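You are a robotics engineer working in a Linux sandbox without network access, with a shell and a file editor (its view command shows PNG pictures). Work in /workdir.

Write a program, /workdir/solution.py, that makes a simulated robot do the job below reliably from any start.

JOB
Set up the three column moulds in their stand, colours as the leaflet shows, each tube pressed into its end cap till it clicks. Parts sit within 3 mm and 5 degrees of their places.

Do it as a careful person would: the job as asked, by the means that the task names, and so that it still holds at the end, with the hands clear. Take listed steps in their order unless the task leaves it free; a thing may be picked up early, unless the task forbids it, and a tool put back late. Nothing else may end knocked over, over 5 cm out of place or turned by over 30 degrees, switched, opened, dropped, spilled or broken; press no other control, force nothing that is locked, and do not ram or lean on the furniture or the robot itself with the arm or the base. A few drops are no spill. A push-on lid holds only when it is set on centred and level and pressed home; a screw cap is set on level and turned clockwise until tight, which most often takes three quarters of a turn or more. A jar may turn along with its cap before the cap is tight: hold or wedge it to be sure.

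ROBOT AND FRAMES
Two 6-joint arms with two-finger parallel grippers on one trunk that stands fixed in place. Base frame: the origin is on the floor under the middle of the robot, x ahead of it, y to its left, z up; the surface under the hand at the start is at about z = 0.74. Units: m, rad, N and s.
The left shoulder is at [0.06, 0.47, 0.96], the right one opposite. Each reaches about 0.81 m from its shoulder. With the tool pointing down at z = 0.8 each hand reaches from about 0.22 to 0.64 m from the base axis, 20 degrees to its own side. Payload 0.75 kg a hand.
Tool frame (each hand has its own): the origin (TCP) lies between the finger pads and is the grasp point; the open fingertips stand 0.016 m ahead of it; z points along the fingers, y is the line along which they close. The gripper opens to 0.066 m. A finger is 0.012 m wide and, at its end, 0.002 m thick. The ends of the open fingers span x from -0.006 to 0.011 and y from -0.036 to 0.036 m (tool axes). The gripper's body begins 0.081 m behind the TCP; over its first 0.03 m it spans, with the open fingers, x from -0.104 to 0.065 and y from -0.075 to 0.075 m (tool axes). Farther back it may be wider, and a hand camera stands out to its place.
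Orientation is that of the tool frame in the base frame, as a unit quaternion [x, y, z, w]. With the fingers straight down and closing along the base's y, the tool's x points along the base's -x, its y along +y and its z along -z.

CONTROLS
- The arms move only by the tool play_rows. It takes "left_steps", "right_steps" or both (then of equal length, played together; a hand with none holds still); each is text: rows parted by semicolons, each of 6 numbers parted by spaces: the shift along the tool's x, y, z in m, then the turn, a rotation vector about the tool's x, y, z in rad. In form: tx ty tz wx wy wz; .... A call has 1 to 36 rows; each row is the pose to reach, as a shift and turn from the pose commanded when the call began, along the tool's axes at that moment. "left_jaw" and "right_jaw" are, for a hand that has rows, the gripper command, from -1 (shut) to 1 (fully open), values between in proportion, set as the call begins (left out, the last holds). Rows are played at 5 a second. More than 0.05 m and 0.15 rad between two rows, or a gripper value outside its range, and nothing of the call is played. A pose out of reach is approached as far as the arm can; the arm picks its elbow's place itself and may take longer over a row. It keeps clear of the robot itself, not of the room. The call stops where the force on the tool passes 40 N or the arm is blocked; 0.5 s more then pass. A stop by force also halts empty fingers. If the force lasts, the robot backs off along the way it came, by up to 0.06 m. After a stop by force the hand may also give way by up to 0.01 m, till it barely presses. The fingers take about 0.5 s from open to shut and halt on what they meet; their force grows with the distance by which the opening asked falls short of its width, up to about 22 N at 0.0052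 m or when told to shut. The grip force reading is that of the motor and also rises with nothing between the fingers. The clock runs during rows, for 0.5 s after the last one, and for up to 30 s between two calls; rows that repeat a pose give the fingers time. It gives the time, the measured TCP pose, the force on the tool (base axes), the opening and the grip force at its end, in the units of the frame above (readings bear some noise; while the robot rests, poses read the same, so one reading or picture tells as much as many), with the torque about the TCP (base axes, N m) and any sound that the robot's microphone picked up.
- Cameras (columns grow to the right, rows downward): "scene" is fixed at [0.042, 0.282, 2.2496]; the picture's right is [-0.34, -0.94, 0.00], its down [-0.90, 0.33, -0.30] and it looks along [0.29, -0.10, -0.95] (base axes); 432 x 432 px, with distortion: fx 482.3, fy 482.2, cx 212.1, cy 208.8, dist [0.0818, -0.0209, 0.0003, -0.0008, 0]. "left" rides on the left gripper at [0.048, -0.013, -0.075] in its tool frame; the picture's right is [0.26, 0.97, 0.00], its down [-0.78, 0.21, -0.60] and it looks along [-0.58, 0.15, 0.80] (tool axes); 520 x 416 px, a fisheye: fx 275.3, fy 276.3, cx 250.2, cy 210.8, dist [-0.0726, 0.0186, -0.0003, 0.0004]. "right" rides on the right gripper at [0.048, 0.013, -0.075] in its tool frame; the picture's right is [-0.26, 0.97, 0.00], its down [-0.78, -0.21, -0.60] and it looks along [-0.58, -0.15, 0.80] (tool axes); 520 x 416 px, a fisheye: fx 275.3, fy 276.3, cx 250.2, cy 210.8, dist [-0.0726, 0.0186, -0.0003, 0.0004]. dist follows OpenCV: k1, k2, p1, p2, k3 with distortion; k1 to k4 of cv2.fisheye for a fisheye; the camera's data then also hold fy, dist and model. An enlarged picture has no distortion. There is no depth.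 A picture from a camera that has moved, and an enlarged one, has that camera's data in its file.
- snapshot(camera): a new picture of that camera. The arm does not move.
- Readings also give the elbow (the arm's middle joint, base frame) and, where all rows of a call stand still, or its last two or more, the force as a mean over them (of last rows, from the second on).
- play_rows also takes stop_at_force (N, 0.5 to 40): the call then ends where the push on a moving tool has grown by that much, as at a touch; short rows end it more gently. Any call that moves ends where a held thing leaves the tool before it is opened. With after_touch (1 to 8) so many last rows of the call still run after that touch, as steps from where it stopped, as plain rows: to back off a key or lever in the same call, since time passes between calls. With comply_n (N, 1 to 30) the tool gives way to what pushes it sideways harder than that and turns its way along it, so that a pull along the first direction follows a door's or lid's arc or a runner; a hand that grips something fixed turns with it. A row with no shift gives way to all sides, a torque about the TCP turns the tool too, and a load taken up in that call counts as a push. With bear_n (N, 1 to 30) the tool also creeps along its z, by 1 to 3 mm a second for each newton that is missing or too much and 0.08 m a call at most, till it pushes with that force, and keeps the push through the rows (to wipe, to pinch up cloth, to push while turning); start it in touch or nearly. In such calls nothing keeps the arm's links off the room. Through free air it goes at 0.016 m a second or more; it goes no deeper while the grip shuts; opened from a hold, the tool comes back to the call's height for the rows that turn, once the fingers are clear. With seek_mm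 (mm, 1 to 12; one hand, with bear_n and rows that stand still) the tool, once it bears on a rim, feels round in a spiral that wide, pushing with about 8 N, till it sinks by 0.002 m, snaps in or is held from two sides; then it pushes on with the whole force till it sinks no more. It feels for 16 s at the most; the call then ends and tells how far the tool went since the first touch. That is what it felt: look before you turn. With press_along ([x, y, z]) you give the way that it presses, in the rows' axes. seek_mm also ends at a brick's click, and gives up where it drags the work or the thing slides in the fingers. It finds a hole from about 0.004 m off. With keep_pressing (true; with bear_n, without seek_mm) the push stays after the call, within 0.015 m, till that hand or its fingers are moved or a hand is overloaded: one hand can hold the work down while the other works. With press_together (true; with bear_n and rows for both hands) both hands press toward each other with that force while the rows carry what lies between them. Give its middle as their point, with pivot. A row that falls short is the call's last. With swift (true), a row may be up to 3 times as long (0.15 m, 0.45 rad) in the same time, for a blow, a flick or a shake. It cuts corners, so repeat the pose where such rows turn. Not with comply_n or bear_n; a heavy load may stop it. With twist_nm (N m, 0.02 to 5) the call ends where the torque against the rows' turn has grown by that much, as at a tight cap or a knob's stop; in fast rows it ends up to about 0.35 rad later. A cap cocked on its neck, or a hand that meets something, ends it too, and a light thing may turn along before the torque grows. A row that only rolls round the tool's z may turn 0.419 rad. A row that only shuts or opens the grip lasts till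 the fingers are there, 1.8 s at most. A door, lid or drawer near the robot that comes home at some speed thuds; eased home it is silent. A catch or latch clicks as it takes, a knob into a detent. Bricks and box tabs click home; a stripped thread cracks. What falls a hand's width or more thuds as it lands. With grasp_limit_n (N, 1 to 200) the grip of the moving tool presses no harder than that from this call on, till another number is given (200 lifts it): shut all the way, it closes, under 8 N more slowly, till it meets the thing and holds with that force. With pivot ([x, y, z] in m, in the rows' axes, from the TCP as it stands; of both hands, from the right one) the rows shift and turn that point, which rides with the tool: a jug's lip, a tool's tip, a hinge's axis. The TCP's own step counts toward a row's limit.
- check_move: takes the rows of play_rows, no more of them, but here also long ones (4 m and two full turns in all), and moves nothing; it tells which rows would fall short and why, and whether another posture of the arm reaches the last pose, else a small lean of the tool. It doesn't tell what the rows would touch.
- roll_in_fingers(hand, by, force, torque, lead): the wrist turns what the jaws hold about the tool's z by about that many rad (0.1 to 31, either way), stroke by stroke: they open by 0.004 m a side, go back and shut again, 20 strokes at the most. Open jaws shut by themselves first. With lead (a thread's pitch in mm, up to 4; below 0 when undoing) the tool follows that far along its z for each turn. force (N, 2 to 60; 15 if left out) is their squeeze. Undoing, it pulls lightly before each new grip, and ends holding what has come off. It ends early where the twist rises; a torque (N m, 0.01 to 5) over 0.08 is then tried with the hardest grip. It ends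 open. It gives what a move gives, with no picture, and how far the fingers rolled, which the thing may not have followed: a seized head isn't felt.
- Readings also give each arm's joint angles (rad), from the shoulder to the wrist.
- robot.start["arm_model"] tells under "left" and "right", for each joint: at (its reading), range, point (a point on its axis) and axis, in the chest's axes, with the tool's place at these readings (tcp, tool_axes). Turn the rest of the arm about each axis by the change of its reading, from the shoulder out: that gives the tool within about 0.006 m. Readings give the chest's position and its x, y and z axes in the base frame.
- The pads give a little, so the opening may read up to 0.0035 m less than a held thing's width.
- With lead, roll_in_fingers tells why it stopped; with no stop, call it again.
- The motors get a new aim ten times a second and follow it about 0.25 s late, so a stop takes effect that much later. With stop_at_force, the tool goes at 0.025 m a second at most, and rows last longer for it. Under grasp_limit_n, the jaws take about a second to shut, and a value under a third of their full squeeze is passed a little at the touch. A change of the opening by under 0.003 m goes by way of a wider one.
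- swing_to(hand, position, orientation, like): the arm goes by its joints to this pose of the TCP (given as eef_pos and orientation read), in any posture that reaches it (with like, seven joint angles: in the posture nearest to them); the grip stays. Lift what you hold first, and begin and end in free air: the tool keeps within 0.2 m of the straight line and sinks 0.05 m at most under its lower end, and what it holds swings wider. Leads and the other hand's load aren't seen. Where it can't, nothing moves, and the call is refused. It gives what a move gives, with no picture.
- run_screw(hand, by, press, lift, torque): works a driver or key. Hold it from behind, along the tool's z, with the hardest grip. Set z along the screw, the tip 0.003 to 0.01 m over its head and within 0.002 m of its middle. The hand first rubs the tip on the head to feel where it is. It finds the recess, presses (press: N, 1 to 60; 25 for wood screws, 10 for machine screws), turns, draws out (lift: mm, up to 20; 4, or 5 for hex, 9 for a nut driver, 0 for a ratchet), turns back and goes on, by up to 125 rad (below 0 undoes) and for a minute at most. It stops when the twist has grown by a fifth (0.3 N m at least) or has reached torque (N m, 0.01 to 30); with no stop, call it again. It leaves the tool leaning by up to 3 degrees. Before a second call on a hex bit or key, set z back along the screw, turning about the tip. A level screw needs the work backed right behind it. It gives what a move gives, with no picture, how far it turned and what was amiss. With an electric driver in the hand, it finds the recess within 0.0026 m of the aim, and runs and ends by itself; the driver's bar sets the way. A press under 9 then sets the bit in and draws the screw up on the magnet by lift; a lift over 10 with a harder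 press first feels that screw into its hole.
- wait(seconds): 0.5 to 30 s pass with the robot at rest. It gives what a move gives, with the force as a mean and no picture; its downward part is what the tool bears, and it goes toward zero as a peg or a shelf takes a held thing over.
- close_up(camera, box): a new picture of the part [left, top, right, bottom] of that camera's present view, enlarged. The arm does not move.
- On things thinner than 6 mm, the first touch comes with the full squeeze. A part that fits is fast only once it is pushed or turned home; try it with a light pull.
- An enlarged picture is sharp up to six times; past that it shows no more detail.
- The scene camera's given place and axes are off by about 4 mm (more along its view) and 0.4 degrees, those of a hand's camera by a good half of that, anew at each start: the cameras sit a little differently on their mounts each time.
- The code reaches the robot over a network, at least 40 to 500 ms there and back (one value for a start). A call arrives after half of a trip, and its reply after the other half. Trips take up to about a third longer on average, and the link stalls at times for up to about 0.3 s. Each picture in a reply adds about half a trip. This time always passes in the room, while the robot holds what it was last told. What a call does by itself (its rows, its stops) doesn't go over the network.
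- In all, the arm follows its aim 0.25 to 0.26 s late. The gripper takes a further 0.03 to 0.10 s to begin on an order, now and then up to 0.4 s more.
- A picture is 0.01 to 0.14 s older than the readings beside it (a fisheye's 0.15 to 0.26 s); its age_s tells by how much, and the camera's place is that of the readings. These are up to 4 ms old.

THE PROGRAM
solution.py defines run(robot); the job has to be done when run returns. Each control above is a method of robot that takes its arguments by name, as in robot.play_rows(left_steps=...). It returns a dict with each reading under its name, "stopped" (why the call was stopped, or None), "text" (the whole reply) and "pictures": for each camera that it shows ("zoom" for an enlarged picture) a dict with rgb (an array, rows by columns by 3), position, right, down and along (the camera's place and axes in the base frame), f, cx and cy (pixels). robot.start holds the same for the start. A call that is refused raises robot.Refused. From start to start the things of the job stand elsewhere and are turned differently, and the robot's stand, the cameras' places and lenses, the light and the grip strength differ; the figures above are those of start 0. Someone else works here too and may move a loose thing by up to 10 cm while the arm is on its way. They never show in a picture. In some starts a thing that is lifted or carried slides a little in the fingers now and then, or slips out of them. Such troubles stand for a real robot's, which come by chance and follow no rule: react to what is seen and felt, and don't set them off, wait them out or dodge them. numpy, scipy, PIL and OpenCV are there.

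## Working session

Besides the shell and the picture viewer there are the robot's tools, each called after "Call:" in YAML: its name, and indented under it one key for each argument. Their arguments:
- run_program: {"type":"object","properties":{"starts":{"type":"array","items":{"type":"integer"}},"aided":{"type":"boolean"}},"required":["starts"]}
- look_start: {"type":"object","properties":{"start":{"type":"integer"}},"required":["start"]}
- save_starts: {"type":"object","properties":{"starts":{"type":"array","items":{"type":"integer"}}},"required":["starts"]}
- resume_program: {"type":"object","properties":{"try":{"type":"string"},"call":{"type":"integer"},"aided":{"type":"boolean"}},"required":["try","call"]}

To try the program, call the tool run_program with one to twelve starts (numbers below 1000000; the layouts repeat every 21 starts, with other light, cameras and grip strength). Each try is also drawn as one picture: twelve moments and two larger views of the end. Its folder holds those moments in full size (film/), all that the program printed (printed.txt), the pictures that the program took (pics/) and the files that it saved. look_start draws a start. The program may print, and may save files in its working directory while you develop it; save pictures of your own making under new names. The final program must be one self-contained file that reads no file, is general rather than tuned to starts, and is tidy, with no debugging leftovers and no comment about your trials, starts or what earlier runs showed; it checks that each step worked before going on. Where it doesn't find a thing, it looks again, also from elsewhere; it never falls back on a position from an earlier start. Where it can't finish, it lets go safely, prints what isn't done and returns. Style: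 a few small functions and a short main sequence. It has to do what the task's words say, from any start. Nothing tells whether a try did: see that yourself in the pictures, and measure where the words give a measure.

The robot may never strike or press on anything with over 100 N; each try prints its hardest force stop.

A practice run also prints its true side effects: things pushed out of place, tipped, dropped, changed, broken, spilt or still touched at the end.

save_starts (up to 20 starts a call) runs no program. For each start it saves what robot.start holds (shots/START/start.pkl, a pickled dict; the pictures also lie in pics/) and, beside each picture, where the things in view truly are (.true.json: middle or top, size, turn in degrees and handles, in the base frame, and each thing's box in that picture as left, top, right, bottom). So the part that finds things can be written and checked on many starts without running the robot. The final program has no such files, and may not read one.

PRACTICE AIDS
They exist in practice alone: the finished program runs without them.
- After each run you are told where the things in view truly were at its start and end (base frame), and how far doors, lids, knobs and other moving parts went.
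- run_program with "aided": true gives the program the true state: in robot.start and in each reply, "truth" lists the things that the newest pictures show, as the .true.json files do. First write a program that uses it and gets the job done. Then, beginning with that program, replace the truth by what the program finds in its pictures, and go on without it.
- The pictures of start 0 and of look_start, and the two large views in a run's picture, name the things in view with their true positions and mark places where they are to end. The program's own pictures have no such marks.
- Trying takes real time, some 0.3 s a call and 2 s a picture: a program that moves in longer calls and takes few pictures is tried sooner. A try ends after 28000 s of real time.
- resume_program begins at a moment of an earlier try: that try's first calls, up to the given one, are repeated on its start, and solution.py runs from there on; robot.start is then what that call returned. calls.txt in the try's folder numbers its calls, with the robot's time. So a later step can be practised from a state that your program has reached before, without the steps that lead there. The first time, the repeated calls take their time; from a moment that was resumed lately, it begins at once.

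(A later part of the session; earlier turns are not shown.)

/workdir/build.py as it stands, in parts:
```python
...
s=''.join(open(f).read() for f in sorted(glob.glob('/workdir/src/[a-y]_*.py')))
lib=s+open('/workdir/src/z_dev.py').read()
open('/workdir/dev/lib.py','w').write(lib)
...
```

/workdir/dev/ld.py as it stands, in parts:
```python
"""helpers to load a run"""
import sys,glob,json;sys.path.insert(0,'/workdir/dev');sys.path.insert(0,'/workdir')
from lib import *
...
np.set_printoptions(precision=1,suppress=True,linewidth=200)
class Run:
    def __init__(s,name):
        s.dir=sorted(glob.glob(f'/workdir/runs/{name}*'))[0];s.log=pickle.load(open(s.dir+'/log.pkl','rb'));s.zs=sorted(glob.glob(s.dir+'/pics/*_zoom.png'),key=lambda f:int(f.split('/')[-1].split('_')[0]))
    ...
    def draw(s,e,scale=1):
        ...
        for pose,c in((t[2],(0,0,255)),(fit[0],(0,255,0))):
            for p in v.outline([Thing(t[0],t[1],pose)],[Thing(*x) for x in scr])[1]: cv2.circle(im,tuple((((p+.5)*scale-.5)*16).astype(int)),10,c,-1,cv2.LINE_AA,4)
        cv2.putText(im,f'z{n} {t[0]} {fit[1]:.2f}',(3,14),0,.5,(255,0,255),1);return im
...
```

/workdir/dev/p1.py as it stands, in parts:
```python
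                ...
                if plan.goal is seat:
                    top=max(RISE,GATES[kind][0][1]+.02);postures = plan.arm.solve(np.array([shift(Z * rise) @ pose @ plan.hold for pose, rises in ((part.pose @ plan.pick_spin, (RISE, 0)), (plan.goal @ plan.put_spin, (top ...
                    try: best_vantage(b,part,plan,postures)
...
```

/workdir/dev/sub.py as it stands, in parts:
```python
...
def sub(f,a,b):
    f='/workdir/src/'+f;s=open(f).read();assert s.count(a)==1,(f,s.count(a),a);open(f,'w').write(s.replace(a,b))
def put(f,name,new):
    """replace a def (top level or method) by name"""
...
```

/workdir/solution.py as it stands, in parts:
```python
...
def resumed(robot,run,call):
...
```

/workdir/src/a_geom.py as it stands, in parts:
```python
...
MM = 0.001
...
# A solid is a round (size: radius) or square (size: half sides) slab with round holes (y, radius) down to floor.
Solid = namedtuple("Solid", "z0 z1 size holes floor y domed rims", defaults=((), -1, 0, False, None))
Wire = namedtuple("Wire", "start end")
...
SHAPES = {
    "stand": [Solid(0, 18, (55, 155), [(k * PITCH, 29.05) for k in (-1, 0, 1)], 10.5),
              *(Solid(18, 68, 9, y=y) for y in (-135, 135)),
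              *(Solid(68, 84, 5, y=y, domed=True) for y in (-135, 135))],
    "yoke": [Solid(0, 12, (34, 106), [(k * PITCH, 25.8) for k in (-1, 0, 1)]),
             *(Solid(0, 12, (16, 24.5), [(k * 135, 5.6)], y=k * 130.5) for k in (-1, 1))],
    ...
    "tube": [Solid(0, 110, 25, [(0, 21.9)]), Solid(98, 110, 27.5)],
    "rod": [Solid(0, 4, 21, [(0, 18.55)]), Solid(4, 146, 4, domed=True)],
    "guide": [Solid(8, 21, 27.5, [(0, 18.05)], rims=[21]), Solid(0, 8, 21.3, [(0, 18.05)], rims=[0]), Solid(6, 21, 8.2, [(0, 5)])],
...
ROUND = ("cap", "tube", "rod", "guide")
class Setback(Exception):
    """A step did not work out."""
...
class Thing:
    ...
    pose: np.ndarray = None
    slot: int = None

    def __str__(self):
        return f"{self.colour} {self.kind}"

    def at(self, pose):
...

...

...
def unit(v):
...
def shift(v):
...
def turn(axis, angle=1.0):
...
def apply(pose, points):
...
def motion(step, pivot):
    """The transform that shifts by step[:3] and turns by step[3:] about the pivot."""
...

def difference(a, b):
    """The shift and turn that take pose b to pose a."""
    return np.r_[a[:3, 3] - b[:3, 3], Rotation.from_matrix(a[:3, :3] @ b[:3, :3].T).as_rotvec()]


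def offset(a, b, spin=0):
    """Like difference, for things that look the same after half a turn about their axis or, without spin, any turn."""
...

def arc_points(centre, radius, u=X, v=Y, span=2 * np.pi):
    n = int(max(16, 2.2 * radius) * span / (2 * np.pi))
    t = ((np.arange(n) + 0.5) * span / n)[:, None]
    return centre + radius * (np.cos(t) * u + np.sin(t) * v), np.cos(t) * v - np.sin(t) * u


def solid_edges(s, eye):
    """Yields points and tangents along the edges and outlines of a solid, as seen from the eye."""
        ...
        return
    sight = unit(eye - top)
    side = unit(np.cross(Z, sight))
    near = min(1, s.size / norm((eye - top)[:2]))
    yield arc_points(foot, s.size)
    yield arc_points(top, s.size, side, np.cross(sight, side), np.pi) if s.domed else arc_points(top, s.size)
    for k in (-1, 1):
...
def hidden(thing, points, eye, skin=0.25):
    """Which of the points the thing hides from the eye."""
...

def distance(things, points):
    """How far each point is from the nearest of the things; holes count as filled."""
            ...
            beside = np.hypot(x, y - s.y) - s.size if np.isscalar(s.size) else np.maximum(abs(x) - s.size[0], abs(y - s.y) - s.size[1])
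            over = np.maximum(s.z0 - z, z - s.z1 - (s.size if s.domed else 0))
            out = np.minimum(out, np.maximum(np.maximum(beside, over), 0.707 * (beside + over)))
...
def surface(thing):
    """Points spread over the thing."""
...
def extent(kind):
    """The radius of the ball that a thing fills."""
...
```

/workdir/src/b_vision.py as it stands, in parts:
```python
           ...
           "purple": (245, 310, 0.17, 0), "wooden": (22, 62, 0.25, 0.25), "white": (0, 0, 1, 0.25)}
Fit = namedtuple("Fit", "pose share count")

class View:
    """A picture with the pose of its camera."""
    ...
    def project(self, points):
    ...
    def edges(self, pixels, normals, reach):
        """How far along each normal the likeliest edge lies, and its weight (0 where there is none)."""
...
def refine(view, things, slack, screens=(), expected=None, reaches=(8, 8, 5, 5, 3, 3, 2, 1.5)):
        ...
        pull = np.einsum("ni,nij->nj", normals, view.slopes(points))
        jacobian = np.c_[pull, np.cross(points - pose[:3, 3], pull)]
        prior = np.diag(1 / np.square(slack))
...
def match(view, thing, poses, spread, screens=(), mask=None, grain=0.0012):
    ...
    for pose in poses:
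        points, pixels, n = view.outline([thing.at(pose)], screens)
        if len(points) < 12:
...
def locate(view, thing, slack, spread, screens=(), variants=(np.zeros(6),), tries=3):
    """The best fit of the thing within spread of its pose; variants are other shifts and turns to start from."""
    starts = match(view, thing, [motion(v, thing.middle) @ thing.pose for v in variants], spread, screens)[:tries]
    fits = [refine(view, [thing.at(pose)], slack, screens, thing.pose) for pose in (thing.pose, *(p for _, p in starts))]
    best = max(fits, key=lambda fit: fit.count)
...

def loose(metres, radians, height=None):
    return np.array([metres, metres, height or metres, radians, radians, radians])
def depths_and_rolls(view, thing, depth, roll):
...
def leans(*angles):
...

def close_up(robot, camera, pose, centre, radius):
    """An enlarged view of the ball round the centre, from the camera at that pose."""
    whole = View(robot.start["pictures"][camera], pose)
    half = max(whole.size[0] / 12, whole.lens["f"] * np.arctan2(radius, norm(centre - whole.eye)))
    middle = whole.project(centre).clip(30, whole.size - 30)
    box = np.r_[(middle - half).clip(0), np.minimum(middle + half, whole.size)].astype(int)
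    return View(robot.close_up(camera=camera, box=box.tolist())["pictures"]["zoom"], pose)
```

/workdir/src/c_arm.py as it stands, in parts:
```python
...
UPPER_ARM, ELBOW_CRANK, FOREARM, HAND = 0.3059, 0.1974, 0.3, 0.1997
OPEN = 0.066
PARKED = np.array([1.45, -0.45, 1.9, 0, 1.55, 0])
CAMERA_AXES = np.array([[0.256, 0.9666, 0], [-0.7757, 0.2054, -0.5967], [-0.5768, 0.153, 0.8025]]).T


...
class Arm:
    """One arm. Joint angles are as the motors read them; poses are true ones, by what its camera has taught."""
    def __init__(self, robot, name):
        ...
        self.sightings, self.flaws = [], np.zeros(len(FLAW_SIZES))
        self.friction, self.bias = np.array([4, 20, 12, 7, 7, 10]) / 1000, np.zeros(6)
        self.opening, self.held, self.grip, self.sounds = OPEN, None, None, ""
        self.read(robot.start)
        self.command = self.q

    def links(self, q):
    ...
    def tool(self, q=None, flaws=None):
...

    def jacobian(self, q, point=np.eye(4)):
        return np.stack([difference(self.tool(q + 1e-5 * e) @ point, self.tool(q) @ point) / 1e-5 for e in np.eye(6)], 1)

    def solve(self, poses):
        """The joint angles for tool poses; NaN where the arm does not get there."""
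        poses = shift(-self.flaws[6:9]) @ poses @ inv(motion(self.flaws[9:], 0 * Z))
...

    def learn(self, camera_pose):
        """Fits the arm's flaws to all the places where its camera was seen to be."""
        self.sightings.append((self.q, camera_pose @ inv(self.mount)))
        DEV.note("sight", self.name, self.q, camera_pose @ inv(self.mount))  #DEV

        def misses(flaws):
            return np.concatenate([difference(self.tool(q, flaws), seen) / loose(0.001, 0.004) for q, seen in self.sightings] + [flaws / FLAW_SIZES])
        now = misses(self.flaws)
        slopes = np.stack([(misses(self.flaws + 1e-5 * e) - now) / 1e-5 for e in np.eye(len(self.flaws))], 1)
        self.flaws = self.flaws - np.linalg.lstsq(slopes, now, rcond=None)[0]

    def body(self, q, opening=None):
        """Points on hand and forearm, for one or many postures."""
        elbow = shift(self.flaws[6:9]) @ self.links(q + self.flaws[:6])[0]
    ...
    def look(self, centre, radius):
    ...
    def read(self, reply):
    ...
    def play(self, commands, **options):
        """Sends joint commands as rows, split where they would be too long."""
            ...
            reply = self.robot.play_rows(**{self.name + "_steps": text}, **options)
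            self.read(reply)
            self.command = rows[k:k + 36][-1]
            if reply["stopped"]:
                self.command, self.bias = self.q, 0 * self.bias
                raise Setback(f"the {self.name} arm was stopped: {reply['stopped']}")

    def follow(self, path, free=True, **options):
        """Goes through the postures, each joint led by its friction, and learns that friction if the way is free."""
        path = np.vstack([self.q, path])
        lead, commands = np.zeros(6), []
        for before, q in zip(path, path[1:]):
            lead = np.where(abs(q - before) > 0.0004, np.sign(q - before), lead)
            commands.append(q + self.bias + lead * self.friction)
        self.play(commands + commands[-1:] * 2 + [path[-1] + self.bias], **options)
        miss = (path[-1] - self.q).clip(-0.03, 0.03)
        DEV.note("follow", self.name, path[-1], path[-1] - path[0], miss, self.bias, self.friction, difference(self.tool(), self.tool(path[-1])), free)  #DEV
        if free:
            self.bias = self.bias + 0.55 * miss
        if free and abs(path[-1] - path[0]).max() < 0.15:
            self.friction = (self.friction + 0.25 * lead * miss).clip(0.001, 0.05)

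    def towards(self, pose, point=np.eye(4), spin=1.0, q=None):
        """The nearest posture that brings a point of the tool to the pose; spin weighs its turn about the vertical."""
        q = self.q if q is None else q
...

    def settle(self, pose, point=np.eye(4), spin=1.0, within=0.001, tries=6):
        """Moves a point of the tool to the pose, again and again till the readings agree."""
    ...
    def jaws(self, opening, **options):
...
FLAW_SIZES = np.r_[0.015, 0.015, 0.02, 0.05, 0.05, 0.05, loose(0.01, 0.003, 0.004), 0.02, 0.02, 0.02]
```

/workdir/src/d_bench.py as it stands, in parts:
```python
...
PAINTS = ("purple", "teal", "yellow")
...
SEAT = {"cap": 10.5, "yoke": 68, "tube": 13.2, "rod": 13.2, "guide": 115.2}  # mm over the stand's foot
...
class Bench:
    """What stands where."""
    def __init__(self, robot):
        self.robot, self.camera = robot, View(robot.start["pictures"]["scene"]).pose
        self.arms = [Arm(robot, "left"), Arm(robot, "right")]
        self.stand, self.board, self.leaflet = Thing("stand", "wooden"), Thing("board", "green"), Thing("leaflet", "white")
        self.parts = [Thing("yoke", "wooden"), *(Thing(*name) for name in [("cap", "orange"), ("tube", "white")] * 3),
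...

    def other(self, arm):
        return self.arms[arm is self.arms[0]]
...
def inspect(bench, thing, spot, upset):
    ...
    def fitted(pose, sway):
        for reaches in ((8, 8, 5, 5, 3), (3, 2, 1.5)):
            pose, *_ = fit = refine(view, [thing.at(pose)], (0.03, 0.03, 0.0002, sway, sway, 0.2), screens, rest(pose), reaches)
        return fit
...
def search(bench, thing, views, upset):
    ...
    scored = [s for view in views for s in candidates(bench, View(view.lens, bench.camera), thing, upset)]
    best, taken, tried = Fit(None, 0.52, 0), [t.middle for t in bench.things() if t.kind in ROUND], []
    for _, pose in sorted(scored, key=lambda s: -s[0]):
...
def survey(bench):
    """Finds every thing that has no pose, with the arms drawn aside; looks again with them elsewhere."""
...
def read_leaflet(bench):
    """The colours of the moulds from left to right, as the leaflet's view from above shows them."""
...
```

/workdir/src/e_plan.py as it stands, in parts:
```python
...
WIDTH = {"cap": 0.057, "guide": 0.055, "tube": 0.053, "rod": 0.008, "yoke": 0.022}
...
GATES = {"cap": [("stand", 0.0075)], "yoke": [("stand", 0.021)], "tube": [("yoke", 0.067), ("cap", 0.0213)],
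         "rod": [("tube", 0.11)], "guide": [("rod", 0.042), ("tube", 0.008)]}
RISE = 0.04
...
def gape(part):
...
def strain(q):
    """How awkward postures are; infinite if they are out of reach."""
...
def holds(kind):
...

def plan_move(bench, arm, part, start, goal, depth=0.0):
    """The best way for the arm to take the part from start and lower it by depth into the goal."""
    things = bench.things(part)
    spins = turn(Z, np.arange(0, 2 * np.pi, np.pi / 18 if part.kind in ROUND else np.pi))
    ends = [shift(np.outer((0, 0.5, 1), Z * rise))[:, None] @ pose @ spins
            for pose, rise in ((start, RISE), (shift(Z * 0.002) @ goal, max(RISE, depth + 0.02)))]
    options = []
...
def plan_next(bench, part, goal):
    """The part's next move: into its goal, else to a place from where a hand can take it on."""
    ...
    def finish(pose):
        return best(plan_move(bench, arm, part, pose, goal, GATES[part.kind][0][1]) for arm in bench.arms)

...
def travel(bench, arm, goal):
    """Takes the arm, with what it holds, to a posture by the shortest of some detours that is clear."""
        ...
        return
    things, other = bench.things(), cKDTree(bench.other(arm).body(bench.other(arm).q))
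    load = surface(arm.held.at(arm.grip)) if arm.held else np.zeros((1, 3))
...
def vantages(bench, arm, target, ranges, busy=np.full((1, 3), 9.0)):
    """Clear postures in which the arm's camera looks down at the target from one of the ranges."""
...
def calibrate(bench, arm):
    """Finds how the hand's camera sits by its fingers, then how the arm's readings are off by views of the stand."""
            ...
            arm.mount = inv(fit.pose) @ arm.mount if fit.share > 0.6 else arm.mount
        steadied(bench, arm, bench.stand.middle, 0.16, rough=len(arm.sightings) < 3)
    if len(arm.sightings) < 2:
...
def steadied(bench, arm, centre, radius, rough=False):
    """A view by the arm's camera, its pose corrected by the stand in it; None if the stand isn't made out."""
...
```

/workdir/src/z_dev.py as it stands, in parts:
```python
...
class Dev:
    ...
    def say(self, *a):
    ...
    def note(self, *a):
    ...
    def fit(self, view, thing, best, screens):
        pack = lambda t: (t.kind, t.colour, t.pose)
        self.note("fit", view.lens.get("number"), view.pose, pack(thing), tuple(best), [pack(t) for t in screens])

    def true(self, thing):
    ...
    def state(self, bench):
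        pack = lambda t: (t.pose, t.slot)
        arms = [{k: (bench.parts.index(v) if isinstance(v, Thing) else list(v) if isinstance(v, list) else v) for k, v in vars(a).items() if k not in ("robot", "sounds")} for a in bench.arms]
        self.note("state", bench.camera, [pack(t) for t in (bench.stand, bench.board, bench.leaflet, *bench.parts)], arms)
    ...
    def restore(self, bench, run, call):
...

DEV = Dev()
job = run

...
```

```bash
cd /workdir/dev && cp -r ../src /tmp/src_013 && cat > /tmp/ed.py <<'EOF'
import sys;sys.path.insert(0,'/workdir/dev')
from sub import *
g='a_geom.py'
sub(g,'"z0 z1 size holes floor y domed rims", defaults=((), -1, 0, False, None))','"z0 z1 size holes floor y rims", defaults=((), -1, 0, None))')
sub(g,'''              *(Solid(18, 68, 9, y=y) for y in (-135, 135)),
              *(Solid(68, 84, 5, y=y, domed=True) for y in (-135, 135))],''','''              *(Solid(*size, y=y) for y in (-135, 135) for size in ((18, 68, 9), (68, 86, 5), (88, 89, 3.5)))],''')
sub(g,'Solid(4, 146, 4, domed=True)]','Solid(4, 146, 4), Solid(149, 150, 2.2)]')
sub(g,'''def arc_points(centre, radius, u=X, v=Y, span=2 * np.pi):
    n = int(max(16, 2.2 * radius) * span / (2 * np.pi))
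    t = ((np.arange(n) + 0.5) * span / n)[:, None]
    return centre + radius * (np.cos(t) * u + np.sin(t) * v), np.cos(t) * v - np.sin(t) * u
''','''def ring_points(centre, radius):
    t = np.linspace(0, 2 * np.pi, int(max(8, 2.2 * radius)), endpoint=False)[:, None]
    return centre + radius * (np.cos(t) * X + np.sin(t) * Y), np.cos(t) * Y - np.sin(t) * X
''')
sub(g,'''    sight = unit(eye - top)
    side = unit(np.cross(Z, sight))
''','''    side = unit(np.cross(Z, eye - top))
''')
sub(g,'    yield arc_points(top, s.size, side, np.cross(sight, side), np.pi) if s.domed else arc_points(top, s.size)','    yield arc_points(top, s.size)')
sub(g,'z - s.z1 - (s.size if s.domed else 0))','z - s.z1)')
s=open('/workdir/src/'+g).read().replace('arc_points','ring_points');open('/workdir/src/'+g,'w').write(s)
sub(g,'''    slot: int = None

''','''    slot: int = None
    riders: tuple = ()  # things that move with it, with poses in its frame

''')
v='b_vision.py'
sub(v,'Fit = namedtuple("Fit", "pose share count")','Fit = namedtuple("Fit", "pose share count doubt", defaults=[0, None])')
put(v,'outline','''
    def outline(self, thing, screens=()):
        """The thing's visible edge points, their pixels and the edges' normals in the picture."""
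        pieces, points, ahead = [thing, *(rider.at(thing.pose @ rider.pose) for rider in thing.riders)], [], []
        for piece in pieces:
            eye = apply(inv(piece.pose), self.eye) / MM
            p, d = map(np.vstack, zip(*(edge for s in SHAPES[piece.kind] for edge in solid_edges(s, eye))))
            points.append(apply(piece.pose, p * MM))
            ahead.append(apply(piece.pose, (p + 0.1 * d) * MM))
        points, ahead = np.vstack(points), np.vstack(ahead)
        pixels = self.project(points)
        keep = ((pixels > 4) & (pixels < self.size - 5)).all(1)
        keep[keep] = visible((*pieces, *screens), points[keep], self.eye)
        return points[keep], pixels[keep], unit(self.project(ahead[keep]) - pixels[keep])[:, ::-1] * (-1, 1)
''')
put(v,'refine','''
def refine(view, thing, slack, screens, expected, reaches=(8, 8, 5, 5, 3, 3, 2, 1.5)):
    """Moves the thing till its edges meet the picture's; it may stray by about slack from the expected pose."""
    pose, prior = thing.pose, np.diag(1 / np.square(slack))
    for reach in reaches:
        points, pixels, normals = view.outline(thing.at(pose), screens)
        if len(points) < 12:
            return Fit(thing.pose, 0)
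        gap, weight = view.edges(pixels, normals, reach)
        good = (weight > 0) & (abs(gap) < 0.9)
        weight = weight / (1 + (gap / (0.35 * reach)) ** 2)
        pull = np.einsum("ni,nij->nj", normals, view.slopes(points))
        jacobian = np.c_[pull, np.cross(points - pose[:3, 3], pull)]
        spin = np.r_[0, 0, 0, pose[:3, 2]] * 1000 * (thing.kind in ROUND)
        doubt = inv(prior + np.outer(spin, spin) + jacobian.T * weight @ jacobian)
        pose = motion(doubt @ (prior @ difference(expected, pose) + jacobian.T * weight @ gap), pose[:3, 3]) @ pose
    return Fit(pose, good.mean(), good.sum() - 0.5 * (~good).sum(), doubt)
''')
sub(v,'view.outline([thing.at(pose)], screens)','view.outline(thing.at(pose), screens)')
sub(v,'refine(view, [thing.at(pose)], slack','refine(view, thing.at(pose), slack')
sub(v,'''def loose(''','''def triangulate(views, thing, *search):
    """The pose of the thing that agrees best with all the views that show it; None if none does."""
    weights, steps = [], []
    for view in views:
        fit, depth = locate(view, thing, *search), np.r_[0.004 * (thing.middle - view.eye), 0, 0, 0]
        DEV.say("  view", view.lens.get("number"), thing, fit, offset(fit.pose, thing.pose), fit.share and np.sqrt(np.diag(fit.doubt)))  #DEV
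        if fit.share > 0.5:
            weights.append(inv(2 * fit.doubt + np.outer(depth, depth) + np.diag(loose(0.0003, 0.002) ** 2)))
            steps.append(weights[-1] @ difference(fit.pose, thing.pose))
    return motion(np.linalg.solve(sum(weights), sum(steps)), thing.pose[:3, 3]) @ thing.pose if weights else None


def loose(''')
put(v,'close_up','''
def close_up(robot, camera, pose, centre, radius):
    """An enlarged view of the ball round the centre, from the camera at that pose."""
    whole = View(robot.start["pictures"][camera], pose)
    half = np.clip(whole.lens["f"] * np.arctan2(radius, norm(centre - whole.eye)), whole.size[0] / 12, 200)
    middle = whole.project(centre).clip(half, whole.size - half)
    return View(robot.close_up(camera=camera, box=np.r_[middle - half, middle + half].astype(int).tolist())["pictures"]["zoom"], pose)
''') if 0 else None
sub(g,'''def distance(things''','''def visible(things, points, eye):
    """Which of the points none of the things hides from the eye."""
    seen = np.ones(len(points), bool)
    for thing in things:
        seen[seen] = ~hidden(thing, points[seen], eye)
    return seen


def distance(things''')
d='d_bench.py'
sub(d,'refine(view, [thing.at(pose)], (0.03','refine(view, thing.at(pose), (0.03')
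sub(d,'Fit(None, 0.52, 0)','Fit(None, 0.52)')
sub(d,'''    def other(self''','''    def fixture(self):
        """The stand with all that is seated in it."""
        return replace(self.stand, riders=[t.at(inv(self.stand.pose) @ t.pose) for t in self.parts if t.slot is not None])

    def screens(self, *without):
        """All that may hide something, the hands and what they hold included."""
        things = [t for t in (self.stand, *self.parts) if t.pose is not None and t not in without]
        return things + [screen for arm in self.arms for screen in arm.screens(arm.q, arm.width)]

    def other(self''')
sub(d,'''        self.arms = [Arm(robot, "left"), Arm(robot, "right")]
''','''        self.arms = left, right = Arm(robot, "left"), Arm(robot, "right")
        left.other, right.other = right, left
''')
put(d,'other','')
a='c_arm.py'
sub(a,'''        self.friction, self.bias = np.array([4, 20, 12, 7, 7, 10]) / 1000, np.zeros(6)
        self.opening, self.held, self.grip, self.sounds = OPEN, None, None, ""
        self.read(robot.start)
        self.command = self.q
''','''        self.friction, self.opening, self.sounds = FRICTION, OPEN, ""
        self.other = self.held = self.grip = self.source = None
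        self.read(robot.start)
        self.command = self.q - SAG * self.levers(self.q)
''')
sub(a,'''OPEN = 0.066
''','''OPEN = 0.066
# How far each joint stays behind its command: always, and for each metre of lever that the hand's weight has on it.
FRICTION, DRAG, SAG = np.array([[2.3, 4.8, 6.4, 3, 3.5, 5.3], [0, 31, 0, 0, 0, 0], [0, 52, 22, 94, 16, 0]]) / 1000
''')
sub(a,'''    def solve(self''','''    def levers(self, q):
        heights = (self.tool(q[..., None, :] + 1e-5 * np.eye(7, 6)) @ shift(Z * -0.12))[..., 2, 3]
        return (heights[..., 6:] - heights[..., :6]) / 1e-5

    def solve(self''')
put(a,'screens','''
    def screens(self, q, width):
        """The hand as things that hide others."""
        fingers = self.tool(q) @ shift(X * 0.003) @ turn(Z, np.array([0, np.pi])) @ shift(Y * width / 2)
        return [Thing("palm", "black", self.tool(q)), *(Thing("finger", "black", pose) for pose in fingers)]
''')
put(a,'learn','''
    def learn(self, camera_pose):
        """Fits the arm's flaws to the places where its camera was seen to be."""
        self.sightings = [s for s in self.sightings if abs(s[0] - self.q).max() > 0.1] + [(self.q, camera_pose @ inv(self.mount))]
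        DEV.note("sight", self.name, self.q, camera_pose @ inv(self.mount))  #DEV
        postures, seen = map(np.array, zip(*self.sightings))

        def misses(flaws):
            return np.append(difference(self.tool(postures, flaws), seen) / loose(0.001, 0.004), flaws / FLAW_SIZES)
        now = misses(self.flaws)
        slopes = np.stack([(misses(self.flaws + 1e-5 * e) - now) / 1e-5 for e in np.eye(len(self.flaws))], 1)
        self.flaws = self.flaws - np.linalg.lstsq(slopes, now, rcond=None)[0]
''')
put(g,'difference','''
def difference(a, b):
    """The shift and turn that take pose b to pose a."""
    turned = Rotation.from_matrix(a[..., :3, :3] @ np.swapaxes(b[..., :3, :3], -1, -2))
    return np.concatenate([a[..., :3, 3] - b[..., :3, 3], turned.as_rotvec()], -1)
''')
put(a,'jacobian','''
    def jacobian(self, q, point=np.eye(4)):
        poses = self.tool(q + 1e-5 * np.eye(7, 6)) @ point
        return difference(poses[:6], poses[6]).T / 1e-5
''')
sub(a,'''            self.read(reply)
            self.command = rows[k:k + 36][-1]
            if reply["stopped"]:
                self.command, self.bias = self.q, 0 * self.bias
''','''            self.read(reply)
            self.other.read(reply)
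            self.command = rows[k:k + 36][-1]
            if reply["stopped"]:
                self.command = self.q - SAG * self.levers(self.q)
''')
put(a,'follow','''
    def follow(self, path, free=True, **options):
        """Goes through the postures, each joint led by its friction; where the way is free it learns from its miss."""
        leads = [np.zeros(6)]
        for step in np.diff([self.q, *path], axis=0):
            leads.append(np.where(abs(step) > 0.0003, np.sign(step), leads[-1]))
        begin = self.q  #DEV
        levers = self.levers(np.array(path))
        resting = path - SAG * levers
        commands = resting + leads[1:] * (self.friction + DRAG * levers)
        self.play([*commands, commands[-1], commands[-1], resting[-1]], **options)
        miss = (path[-1] - self.q).clip(-0.02, 0.02)
        DEV.note("follow", self.name, path[-1], path[-1] - begin, miss, resting[-1] - path[-1], self.friction + DRAG * levers[-1], difference(self.tool(), self.tool(path[-1])), free)  #DEV
        if free:
            self.command = self.command - miss * (0.4, 0.55, 0.3, 0.3, 0.3, 0.3)
            self.friction = (self.friction + leads[-1] * miss * (0.1, 0.25, 0.06, 0.03, 0.06, 0.03)).clip(-0.2 * DRAG, 0.03)
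''')
put(a,'slide','''
    def line(self, pose, point, spin, pace):
        """The postures that take a point of the tool straight to the pose."""
        begin, path = self.tool() @ point, [self.q]
        step = offset(pose, begin, spin)
        for part in np.linspace(0, 1, int(max(norm(step[:3]) / pace, norm(step[3:5]) / 0.06)) + 2)[1:]:
            path.append(self.towards(motion(step * part, begin[:3, 3]) @ begin, point, spin, path[-1]))
        return np.array(path[1:])

    def slide(self, pose, point=np.eye(4), spin=1.0, pace=0.012, **options):
        self.follow(self.line(pose, point, spin, pace), **options)

    def wriggle(self, pose, spin, width):
        """Lowers what it holds to the pose, circling by the easy joints alone so that it finds its way in."""
        path = np.linspace(self.q, self.towards(pose, self.grip, spin), 9)[np.arange(1, 34).clip(0, 8)]
        sweep = np.interp(np.arange(33), (1, 27, 32), (0, width, 0)) * np.exp(0.8j * np.arange(33))
        slopes = self.jacobian(path[-1], self.grip)[:3] * (1, 0, 1, 0.5, 1, 0)
        easy = slopes.T @ inv(slopes @ slopes.T + 0.0003 * np.eye(3))
        self.follow(path + np.c_[sweep.real, sweep.imag] @ easy.T[:2] * (1, 0, 1, 0.5, 1, 0), free=False)
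''')
sub(a,'within=0.001, tries=6','within=0.001, tries=5')
e='e_plan.py'
sub(e,'cKDTree(bench.other(arm).body(bench.other(arm).q))','cKDTree(arm.other.body(arm.other.q))')
sub(e,'        steadied(bench, arm, bench.stand.middle, 0.16, rough=len(arm.sightings) < 3)','        steady(bench, arm, arm.look(bench.stand.middle, 0.16), rough=True)')
put(e,'steadied','''
def steady(bench, arm, view, rough=False):
    """Corrects the pose of a view of the arm's camera by the stand in it; tells whether the stand was made out."""
    stand, screens = bench.fixture(), [t for t in bench.screens(bench.stand) if t.slot is None]
    pose = view.pose
    for spread, slack, depth, roll in [(0.045, loose(0.02, 0.1), 0.06, 0.12)] * rough + [(0.01, loose(0.003, 0.01), 0, 0)]:
        fit = locate(View(view.lens, pose), stand, slack, spread, screens, depths_and_rolls(view, stand, depth, roll))
        pose = stand.pose @ inv(fit.pose) @ pose
    DEV.say("steady", view.lens.get("number"), arm.name, "s%.2f n%d" % fit[1:3], difference(pose @ inv(arm.mount), arm.tool()))  #DEV
    if fit.share < 0.45:
        return False
    view.pose = pose
    if fit.count > 100:
        arm.learn(pose)
    return True
''')
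EOF
python3 /tmp/ed.py && cat > ../src/f_job.py <<'EOF'


# ---------------------------------------------------------------- the job

def make_way(bench, arm, postures):
    """Draws the other arm aside if it is near any of the postures."""
    if cKDTree(np.vstack(arm.body(postures))).query(arm.other.body(arm.other.q))[0].min() < 0.06:
        travel(bench, arm.other, arm.other.parked)


def best_vantage(bench, part, plan, postures):
    """The posture from which the other hand's camera sees most of the part as it goes into its place."""
    arm, watcher = plan.arm, plan.arm.other
    entering = part.at(shift(Z * (GATES[part.kind][0][1] + 0.004)) @ plan.goal)
    points, screens = surface(entering), bench.things(part, bench.board) + arm.screens(postures[-1], WIDTH[part.kind])
    busy = np.vstack([*arm.body(postures, OPEN), points + Z * 0.03])
    options = vantages(bench, watcher, entering.pose[:3, 3], np.add((0.16, 0.2, 0.25, 0.31), 0.6 * extent(part.kind)), busy)

    def merit(q):
        eye = (watcher.tool(q) @ watcher.mount)[:3, 3]
        sight = eye - entering.pose[:3, 3]
        return visible(screens, points, eye).mean() - 1.5 * norm(sight) - abs(unit(sight)[2] - 0.8) - 0.04 * norm(q - watcher.q) - 0.05 * strain(q)

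    return max(options, key=merit, default=watcher.parked)


def eyed(bench, arm, part, slack, spread, variants=leans()):
    """The part's pose as the camera of the hand over it shows it."""
    view = arm.look((part.middle + arm.tool()[:3, 3]) / 2, 0.03 + extent(part.kind))
    fit = locate(view, part, slack, spread, bench.screens(part), variants)
    DEV.say("eyed", part, fit, difference(fit.pose, part.pose))  #DEV
    if fit.share < 0.5:
        part.pose = None
        raise Setback(f"the {part} is not where it was")
    return fit.pose


def take(bench, part, plan):
    """Picks up the part under the hand."""
    arm = plan.arm

    def grasp(rise):
        return shift(Z * rise) @ part.pose @ plan.pick_spin @ plan.hold

    part.pose = eyed(bench, arm, part, loose(0.008, 0.1, 0.003), 0.02, leans(0.2) if part.kind in ("cap", "guide") else leans())
    arm.settle(grasp(0.02), within=0.002)
    part.pose = eyed(bench, arm, part, loose(0.003, 0.03), 0.004)
    arm.settle(grasp(0), within=0.0015)
    arm.jaws(0)
    DEV.say("shut %.4f" % arm.width, difference(arm.tool(), grasp(0)))  #DEV
    arm.held, arm.grip, arm.source = part, inv(arm.tool()) @ part.pose, part.pose
    arm.slide(grasp(headroom(bench, part, part.pose)))
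    check_grip(arm)


def check_grip(arm):
    part = arm.held
    part.pose = arm.tool() @ arm.grip
    if abs(arm.width + 0.002 - WIDTH[part.kind]) > (0.0035 if part.kind == "rod" else 0.007):
        part.pose = arm.held = None
        raise Setback(f"the {part} is not in the fingers")


def watch(bench, part, target, mouth):
    """The part's pose by the cameras of both hands, each view shifted so that the target's mouth is where it is thought to be."""
    centre, radius = (mouth[:3, 3] + part.middle) / 2, max(0.1, extent(part.kind))
    views = [view for arm, view in [(arm, arm.look(centre, radius)) for arm in bench.arms] if steady(bench, arm, view)]
    for view in views * (target is not bench.stand):
        seen = locate(view, target, loose(0.001, 0.01, 0.0003), 0.002, bench.screens(target))
        DEV.say("  target", view.lens.get("number"), target, seen, difference(seen.pose @ inv(target.pose) @ mouth, mouth))  #DEV
        if seen.share > 0.5:
            view.pose = shift(mouth[:3, 3] - apply(seen.pose @ inv(target.pose), mouth[:3, 3])) @ view.pose
    return triangulate(views, part, loose(0.003, 0.05), 0.008, bench.screens(part), leans(0.08), 2)


def thread(bench, arm, target, mouth):
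    """Lines the held part up just over the target's mouth and lowers it till it has gone in."""
    part = arm.held
    spin = 4 if part.kind == "yoke" else 0

    def miss():
        check_grip(arm)
        pose = watch(bench, part, target, mouth)
        if pose is None:
            raise Setback(f"the {part} can't be made out over its place")
        part.pose, arm.grip = pose, inv(arm.tool()) @ pose
        DEV.say("OFF", part, target.kind, offset(pose, mouth, spin), DEV.true(part))  #DEV
        return offset(pose, mouth, spin)

    miss()
    for width in (0.0015, 0.002, 0.003, 0.002, 0.004):
        for _ in range(3):
            arm.settle(shift(Z * 0.003) @ mouth, arm.grip, spin, 0.0008)
            if norm(miss() * (1, 1, 0.1, 0.03, 0.03, 0.03 * spin)) < 0.0013:
                break
        arm.wriggle(shift(Z * -0.0065) @ mouth, spin, width)
        after = miss()
        if after[2] < -0.002 - norm(after[3:5]) * WIDTH[part.kind]:
            return
    raise Setback(f"the {part} does not go into its place")


def press(arm, seat):
    """Pushes the held tube down, harder and harder, till it clicks."""
    arm.sounds = ""
    for depth in (0.002, 0.008, 0.016, 0.026, 0.038):
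        arm.slide(shift(Z * -depth) @ seat, arm.grip, 0, 0.004, free=False)
        DEV.say("press", depth, offset(arm.tool() @ arm.grip, seat), arm.force)  #DEV
        if "click" in arm.sounds:
            return


def release(arm):
    part, arm.held = arm.held, None
    part.pose = arm.tool() @ arm.grip
    arm.follow([arm.q], free=False)
    arm.jaws(gape(part))
    arm.slide(shift(Z * RISE) @ arm.tool())


def set_down(bench, arm, pose, q=None):
    spin = arm.held.kind == "yoke"
    travel(bench, arm, arm.towards(shift(Z * RISE) @ pose, arm.grip, q=q))
    check_grip(arm)
    arm.settle(shift(Z * 0.006) @ pose, arm.grip, spin, 0.002)
    arm.slide(shift(Z * -0.001) @ pose, arm.grip, spin, 0.002, free=False)
    release(arm)


def insert(bench, arm, slot):
    """Brings the held part down into its seat and lets go; sets its slot if it is then seen to sit there."""
    part = arm.held
    for kind, height in GATES[part.kind]:
        target = next(t for t in (bench.stand, *bench.parts) if t.kind == kind and (t.slot == slot or kind not in ROUND))
        astray = np.eye(4) if target is bench.stand else target.pose @ inv(bench.seat(kind, target.slot))
        mouth = shift(Z * height) @ bench.seat(part.kind, slot)
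        mouth[:2, 3] = apply(astray, mouth[:3, 3])[:2]
        thread(bench, arm, target, mouth)
    seat = shift(Z * -height) @ mouth
    if part.kind == "tube":
        press(arm, seat)
    else:
        arm.slide(shift(Z * -0.002) @ seat, arm.grip, 0, 0.005, free=False)
    release(arm)
    part.pose = seat
    part.pose = watch(bench, part, target, seat)
    DEV.say("PLACED", part, part.pose is not None and offset(part.pose, seat), part.pose is not None and DEV.true(part))  #DEV
    if part.pose is not None and abs(offset(part.pose, seat) / loose(0.0025, 0.045, 0.002)).max() < 1:
        part.slot = slot


def move(bench, part, slot):
    """Takes the part one move on toward its slot."""
    seat = bench.seat(part.kind, slot)
    plan = plan_next(bench, part, seat)
    arm, final, top = plan.arm, plan.goal is seat, headroom(bench, part, plan.goal)
    postures = arm.solve(np.array([shift(Z * rise) @ pose @ plan.hold for pose, rises in (
        (part.pose @ plan.pick_spin, (RISE, 0)), (plan.goal @ plan.put_spin, (top, 0.002, top - 0.018))) for rise in rises]))
    make_way(bench, arm, postures[:2] if final else postures)
    travel(bench, arm, postures[0])
    arm.jaws(gape(part))
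    if final:
        travel(bench, arm.other, best_vantage(bench, part, plan, postures))
    take(bench, part, plan)
    goal = plan.goal @ plan.put_spin @ inv(plan.pick_spin)
    if final:
        travel(bench, arm, arm.towards(shift(Z * top) @ goal, arm.grip, q=postures[2]))
        insert(bench, arm, slot)
    else:
        set_down(bench, arm, goal, postures[2])


def let_go(bench):
    """Puts back whatever a hand still holds."""
    for arm in bench.arms:
        if arm.held:
            check_grip(arm)
            arm.slide(shift(Z * headroom(bench, arm.held, arm.held.pose)) @ arm.tool())
            set_down(bench, arm, arm.source, arm.solve(arm.source @ inv(arm.grip)))


def install(bench, kind, colour, slot):
    """Seats a part of that kind in the slot, trying again after each setback."""
    for _ in range(12):
        try:
            let_go(bench)
            survey(bench)
            spare = [t for t in bench.things() if t.kind == kind and t.slot is None and (t.colour == colour or t.colour not in PAINTS)]
            if not spare:
                break
            part = min(spare, key=lambda t: norm(t.middle - bench.stand.middle))
            move(bench, part, slot)
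            if part.slot is not None:
                DEV.state(bench)  #DEV
                return
        except Setback as setback:
            DEV.say("SETBACK", setback)  #DEV
            print(f"Trying again: {setback}.")
    raise Setback(f"the {kind} of the {colour} mould could not be put in")


def assemble(bench, colours):
    for kind in SEAT:
        for slot in (1,) if kind == "yoke" else (2, 1, 0) if kind in ("cap", "tube") else (0, 1, 2):
            if not any(t.kind == kind and t.slot == slot for t in bench.parts):
                install(bench, kind, colours[slot], slot)


def run(robot):
    bench = Bench(robot)
    survey(bench)
    colours = read_leaflet(bench)
    for arm in bench.arms:
        travel(bench, arm.other, arm.other.parked)
        calibrate(bench, arm)
    DEV.state(bench)  #DEV
    assemble(bench, colours)
    for arm in bench.arms:
        travel(bench, arm, arm.parked)
EOF
cat > /tmp/ed.py <<'EOF'
import sys;sys.path.insert(0,'/workdir/dev')
from sub import *
e='e_plan.py'
sub(e,'''def plan_move(bench, arm, part, start, goal, depth=0.0):
    """The best way for the arm to take the part from start and lower it by depth into the goal."""''','''def headroom(bench, part, pose):
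    """How far straight up from the pose the part is free to be carried."""
    free = bench.seat(part.kind, 1)[2, 3] + GATES[part.kind][0][1] + 0.02
    in_stand = min(norm((bench.seat(part.kind, slot) - pose)[:2, 3]) for slot in range(3)) < 0.015
    return max(RISE, in_stand * (free - pose[2, 3]))


def plan_move(bench, arm, part, start, goal):
    """The best way for the arm to take the part from the start and lower it into the goal."""''')
sub(e,'''    ends = [shift(np.outer((0, 0.5, 1), Z * rise))[:, None] @ pose @ spins
            for pose, rise in ((start, RISE), (shift(Z * 0.002) @ goal, max(RISE, depth + 0.02)))]''','''    ends = [shift(np.outer((0, 0.5, 1), Z * headroom(bench, part, pose)))[:, None] @ pose @ spins for pose in (start, shift(Z * 0.002) @ goal)]''')
sub(e,'pose, goal, GATES[part.kind][0][1]) for arm','pose, goal) for arm')
z='z_dev.py'
sub(z,'if k not in ("robot", "sounds")','if k not in ("robot", "sounds", "other")')
sub(z,'''        pack = lambda t: (t.kind, t.colour, t.pose)
''','''        pack = lambda t: (t.kind, t.colour, t.pose, None, [pack(r) for r in t.riders])
''')
sub(z,'''DEV = Dev()
''','''def resumed(robot, run, call):
    robot.start = pickle.load(open(f"/workdir/runs/{run}/start.pkl", "rb"))
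    pickle.dump(robot.start, open("start.pkl", "wb"))
    bench = Bench(robot)
    DEV.restore(bench, run, call)
    return bench


DEV = Dev()
''')
s=open('ld.py').read()
s=s.replace("v.outline([Thing(t[0],t[1],pose)],[Thing(*x) for x in scr])","v.outline(unpack(t).at(pose),[unpack(x) for x in scr])").replace("class Run:","def unpack(t): return Thing(*t[:4],*[[unpack(r) for r in t[4]]] if len(t)>4 else [])\nclass Run:")
open('ld.py','w').write(s)
EOF
python3 /tmp/ed.py && cd .. && python3 build.py dev && python3 -m pyflakes solution.py; cd dev && sed -i 's/top=max(RISE,GATES\[kind\]\[0\]\[1\]+.02)/top=headroom(b,part,seat)/' p1.py && export OMP_NUM_THREADS=1 && python3 p1.py 44
```

```text
1253 lines
44: cap2[l1.8 h25 -24] cap1[l1.7 h26 -16] cap0[l1.4 h26 -16] yoke1[l0.5 h15 -8] tube2[l0.2 h108 24] tube1[l0.1 h108 16] tube0[l3.7 h102 -48][l0.1 h108 16] rod0[l5.4 h129 -72] rod1[r1.6 h130 -64] rod2[r0.8 h138 48] guide0[l1.2 h26 24] guide1[r3.8 h25 56] guide2[r1.7 h26 40] 6s
python3.13: No module named pyflakes
```

Call:
run_program:
  starts: [6,44,0]
  aided: true

```text
start 6: the program ran to its end; ended at 1201 s after 613 calls; force stops 0; side effects: none; picture: runs/015_start6/film.png
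truly, at the start (base frame, m): yoke middle [0.397, 0.02, 0.765], turned -90.0 degrees; end cap middle [0.397, 0.235, 0.761], turned -90.0 degrees; pull-through rod middle [0.491, -0.393, 0.824], turned 149.0 degrees; rod guide middle [0.622, -0.307, 0.759], turned 114.0 degrees; end cap middle [0.397, 0.321, 0.761], turned -90.0 degrees; pull-through rod middle [0.615, -0.459, 0.815], turned 66.0 degrees; rod guide middle [0.321, -0.366, 0.756], turned 8.0 degrees; end cap middle [0.397, 0.407, 0.761], turned -90.0 degrees; pull-through rod middle [0.345, -0.215, 0.824], turned -93.0 degrees; rod guide middle [0.424, -0.296, 0.759], turned 104.0 degrees; mould tube middle [0.542, 0.235, 0.804], turned 90.0 degrees; mould tube middle [0.542, 0.321, 0.804], turned 90.0 degrees; mould tube middle [0.635, 0.527, 0.795], turned -167.0 degrees; column mould board middle [0.482, 0.02, 0.749], turned -90.0 degrees; column stand middle [0.552, 0.02, 0.793], turned -90.0 degrees
truly, at the end (base frame, m): yoke middle [0.554, 0.019, 0.823], turned -90.0 degrees; end cap middle [0.554, -0.052, 0.771], turned -155.0 degrees; pull-through rod middle [0.554, 0.092, 0.838], turned -88.0 degrees; rod guide middle [0.553, 0.092, 0.876], turned 71.0 degrees; end cap middle [0.554, 0.019, 0.771], turned 147.0 degrees; pull-through rod middle [0.555, 0.02, 0.838], turned -156.0 degrees; rod guide middle [0.555, 0.019, 0.876], turned -96.0 degrees; end cap middle [0.554, 0.092, 0.771], turned -67.0 degrees; pull-through rod middle [0.555, -0.052, 0.838], turned -18.0 degrees; rod guide middle [0.554, -0.052, 0.876], turned -146.0 degrees; mould tube middle [0.554, -0.052, 0.818], turned -19.0 degrees; mould tube middle [0.554, 0.019, 0.818], turned 117.0 degrees; mould tube middle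 [0.554, 0.092, 0.818], turned 146.0 degrees
Trying again: the wooden yoke is not in the fingers.
Trying again: the left arm was stopped: stopped in row 1 (left hand): the held thing left the tool; the commanded pose is now the measured one.
Trying again: the left arm was stopped: stopped in row 7 (left hand): the held thing left the tool; the commanded pose is now the measured one.
Trying again: the white tube is not in the fingers.

start 44: the program ran to its end; ended at 2168 s after 1097 calls; force stops 9, the hardest at 42 N; side effects: cm guide1 is still touched; cm rod2 is still touched; picture: runs/015_start44/film.png
truly, at the start (base frame, m): yoke middle [0.347, 0.12, 0.765], turned -90.0 degrees; end cap middle [0.347, 0.335, 0.761], turned -90.0 degrees; pull-through rod middle [0.555, -0.146, 0.824], turned -37.0 degrees; rod guide middle [0.341, -0.095, 0.759], turned 129.0 degrees; end cap middle [0.347, 0.421, 0.761], turned -90.0 degrees; pull-through rod middle [0.442, -0.269, 0.824], turned 57.0 degrees; rod guide middle [0.31, -0.28, 0.759], turned 64.0 degrees; end cap middle [0.378, 0.562, 0.758], turned 89.0 degrees; pull-through rod middle [0.569, -0.371, 0.815], turned -101.0 degrees; rod guide middle [0.416, -0.368, 0.75], turned 128.0 degrees; mould tube middle [0.492, 0.335, 0.804], turned 90.0 degrees; mould tube middle [0.492, 0.421, 0.804], turned 90.0 degrees; mould tube middle [0.512, 0.62, 0.766], turned 1.0 degrees; column mould board middle [0.432, 0.12, 0.749], turned -90.0 degrees; column stand middle [0.502, 0.12, 0.793], turned -90.0 degrees; leaflet middle [0.73, 0.086, 0.873], turned -90.0 degrees
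truly, at the end (base frame, m): yoke middle [0.504, 0.122, 0.823], turned -90.0 degrees; end cap middle [0.505, 0.05, 0.771], turned 57.0 degrees; pull-through rod middle [0.504, 0.193, 0.838], turned -2.0 degrees; rod guide middle [0.504, 0.193, 0.876], turned 158.0 degrees; end cap middle [0.504, 0.122, 0.771], turned -83.0 degrees; pull-through rod middle [0.507, 0.124, 0.839], turned -159.0 degrees; rod guide middle [0.509, 0.126, 0.898], turned 130.0 degrees; end cap middle [0.503, 0.193, 0.771], turned -87.0 degrees; pull-through rod middle [0.508, 0.054, 0.839], turned 41.0 degrees; rod guide middle [0.416, -0.368, 0.75], turned 128.0 degrees; mould tube middle [0.505, 0.05, 0.82], turned 40.0 degrees; mould tube middle [0.504, 0.122, 0.818], turned 28.0 degrees; mould tube middle [0.503, 0.193, 0.818], turned 88.0 degrees; column stand middle [0.503, 0.121, 0.793], turned -90.0 degrees; column mould board middle [0.433, 0.12, 0.749], turned -90.0 degrees; leaflet middle [0.73, 0.086, 0.873], turned -90.0 degrees
 the force on the tool passed its limit at 40 N (the readings are from after the stop); the commanded pose is now the measured one.
Trying again: the right arm was stopped: stopped in row 8 (right hand): the force on the tool passed its limit at 42 N (the readings are from after the stop); the commanded pose is now the measured one.
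Trying again: the right arm was stopped: stopped in row 9 (right hand): the force on the tool passed its limit at 40 N (the readings are from after the stop); the commanded pose is now the measured one.
Trying again: the teal guide is not where it was.
Trying again: the right arm was stopped: stopped in row 16 (right hand): the force on the tool passed its limit at 40 N (the readings are from after the stop); the commanded pose is now the measured one.
Trying again: the right arm was stopped: stopped in row 27 (right hand): the force on the tool passed its limit at 40 N (the readings are from after the stop); the commanded pose is now the measured one.
Trying again: the teal guide is not where it was.
Trying again: the right arm was stopped: stopped in row 22 (right hand): the force on the tool passed its limit at 40 N (the readings are from after the stop); the commanded pose is now the measured one.
Trying again: the teal guide is not where it was.
Trying again: the right arm was stopped: stopped in row 4 (right hand): the force on the tool passed its limit at 41 N (the readings are from after the stop); the commanded pose is now the measured one.
Trying again: the right arm was stopped: stopped in row 6 (right hand): the force on the tool passed its limit at 40 N (the readings are from after the stop); the commanded pose is now the measured one.
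Trying again: the right arm was stopped: stopped in row 19 (right hand): the force on the tool passed its limit at 40 N (the readings are from after the stop); the commanded pose is now the measured one.
Traceback (most recent call last):
  File "solution.py", line 1247, in run
    (globals().get("experiment") or job)(spy)
    ~~~~~~~~~~~~~~~~~~~~~~~~~~~~~~~~~~~~^^^^^
  File "solution.py", line 1142, in run
    assemble(bench, colours)
    ~~~~~~~~^^^^^^^^^^^^^^^^
  File "solution.py", line 1131, in assemble
    install(bench, kind, colours[slot], slot)
    ~~~~~~~^^^^^^^^^^^^^^^^^^^^^^^^^^^^^^^^^^
  File "solution.py", line 1124, in install
    raise Setback(f"the {kind} of the {colour} mould could not be put in")
<run_path>.Setback: the guide of the teal mould could not be put in

start 0: the program ran to its end; ended at 1276 s after 534 calls; force stops 0; side effects: cm guide1 is still touched; picture: runs/015_start0/film.png
truly, at the start (base frame, m): yoke middle [0.397, 0.12, 0.765], turned -90.0 degrees; end cap middle [0.397, 0.335, 0.761], turned -90.0 degrees; pull-through rod middle [0.462, -0.184, 0.824], turned -102.0 degrees; rod guide middle [0.472, -0.376, 0.75], turned 19.0 degrees; end cap middle [0.397, 0.421, 0.761], turned -90.0 degrees; pull-through rod middle [0.586, -0.074, 0.824], turned 91.0 degrees; rod guide middle [0.31, 0.029, 0.754], turned -112.0 degrees; end cap middle [0.378, 0.53, 0.761], turned -121.0 degrees; pull-through rod middle [0.38, -0.179, 0.824], turned -141.0 degrees; rod guide middle [0.608, -0.2, 0.759], turned 102.0 degrees; mould tube middle [0.542, 0.335, 0.804], turned 90.0 degrees; mould tube middle [0.545, 0.454, 0.804], turned 87.0 degrees; mould tube middle [0.53, 0.619, 0.795], turned 7.0 degrees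; column mould board middle [0.482, 0.12, 0.749], turned -90.0 degrees; column stand middle [0.552, 0.12, 0.793], turned -90.0 degrees; leaflet middle [0.772, 0.211, 0.873], turned -83.0 degrees
truly, at the end (base frame, m): yoke middle [0.553, 0.119, 0.823], turned -90.0 degrees; end cap middle [0.554, 0.047, 0.771], turned -39.0 degrees; pull-through rod middle [0.555, 0.19, 0.838], turned -146.0 degrees; rod guide middle [0.554, 0.19, 0.876], turned 49.0 degrees; end cap middle [0.554, 0.118, 0.771], turned -80.0 degrees; pull-through rod middle [0.555, 0.117, 0.838], turned 157.0 degrees; rod guide middle [0.558, 0.119, 0.957], turned -3.0 degrees; end cap middle [0.554, 0.19, 0.771], turned 120.0 degrees; pull-through rod middle [0.553, 0.045, 0.838], turned -104.0 degrees; rod guide middle [0.608, -0.2, 0.759], turned 102.0 degrees; mould tube middle [0.554, 0.047, 0.818], turned 38.0 degrees; mould tube middle [0.554, 0.118, 0.818], turned 31.0 degrees; mould tube middle [0.554, 0.19, 0.818], turned -75.0 degrees; column stand middle [0.553, 0.119, 0.793], turned -90.0 degrees; column mould board middle [0.482, 0.12, 0.749], turned -90.0 degrees; leaflet middle [0.772, 0.211, 0.873], turned -83.0 degrees
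Trying again: the teal rod can't be made out over its place.
Trying again: the teal rod can't be made out over its place.
Trying again: the teal rod can't be made out over its place.
Trying again: the teal rod can't be made out over its place.
Trying again: the teal guide does not go into its place.
  r = _umath_linalg.det(a, signature=signature)
tion.from_matrix(a[..., :3, :3] @ np.swapaxes(b[..., :3, :3], -1, -2))
  File "scipy/spatial/transform/_rotation.pyx", line 1159, in scipy.spatial.transform._rotation.Rotation.from_matrix
    u, s, vh = gufunc(a, signature=signature)
               ~~~~~~^^^^^^^^^^^^^^^^^^^^^^^^
    raise LinAlgError("SVD did not converge")
numpy.linalg.LinAlgError: SVD did not converge
```

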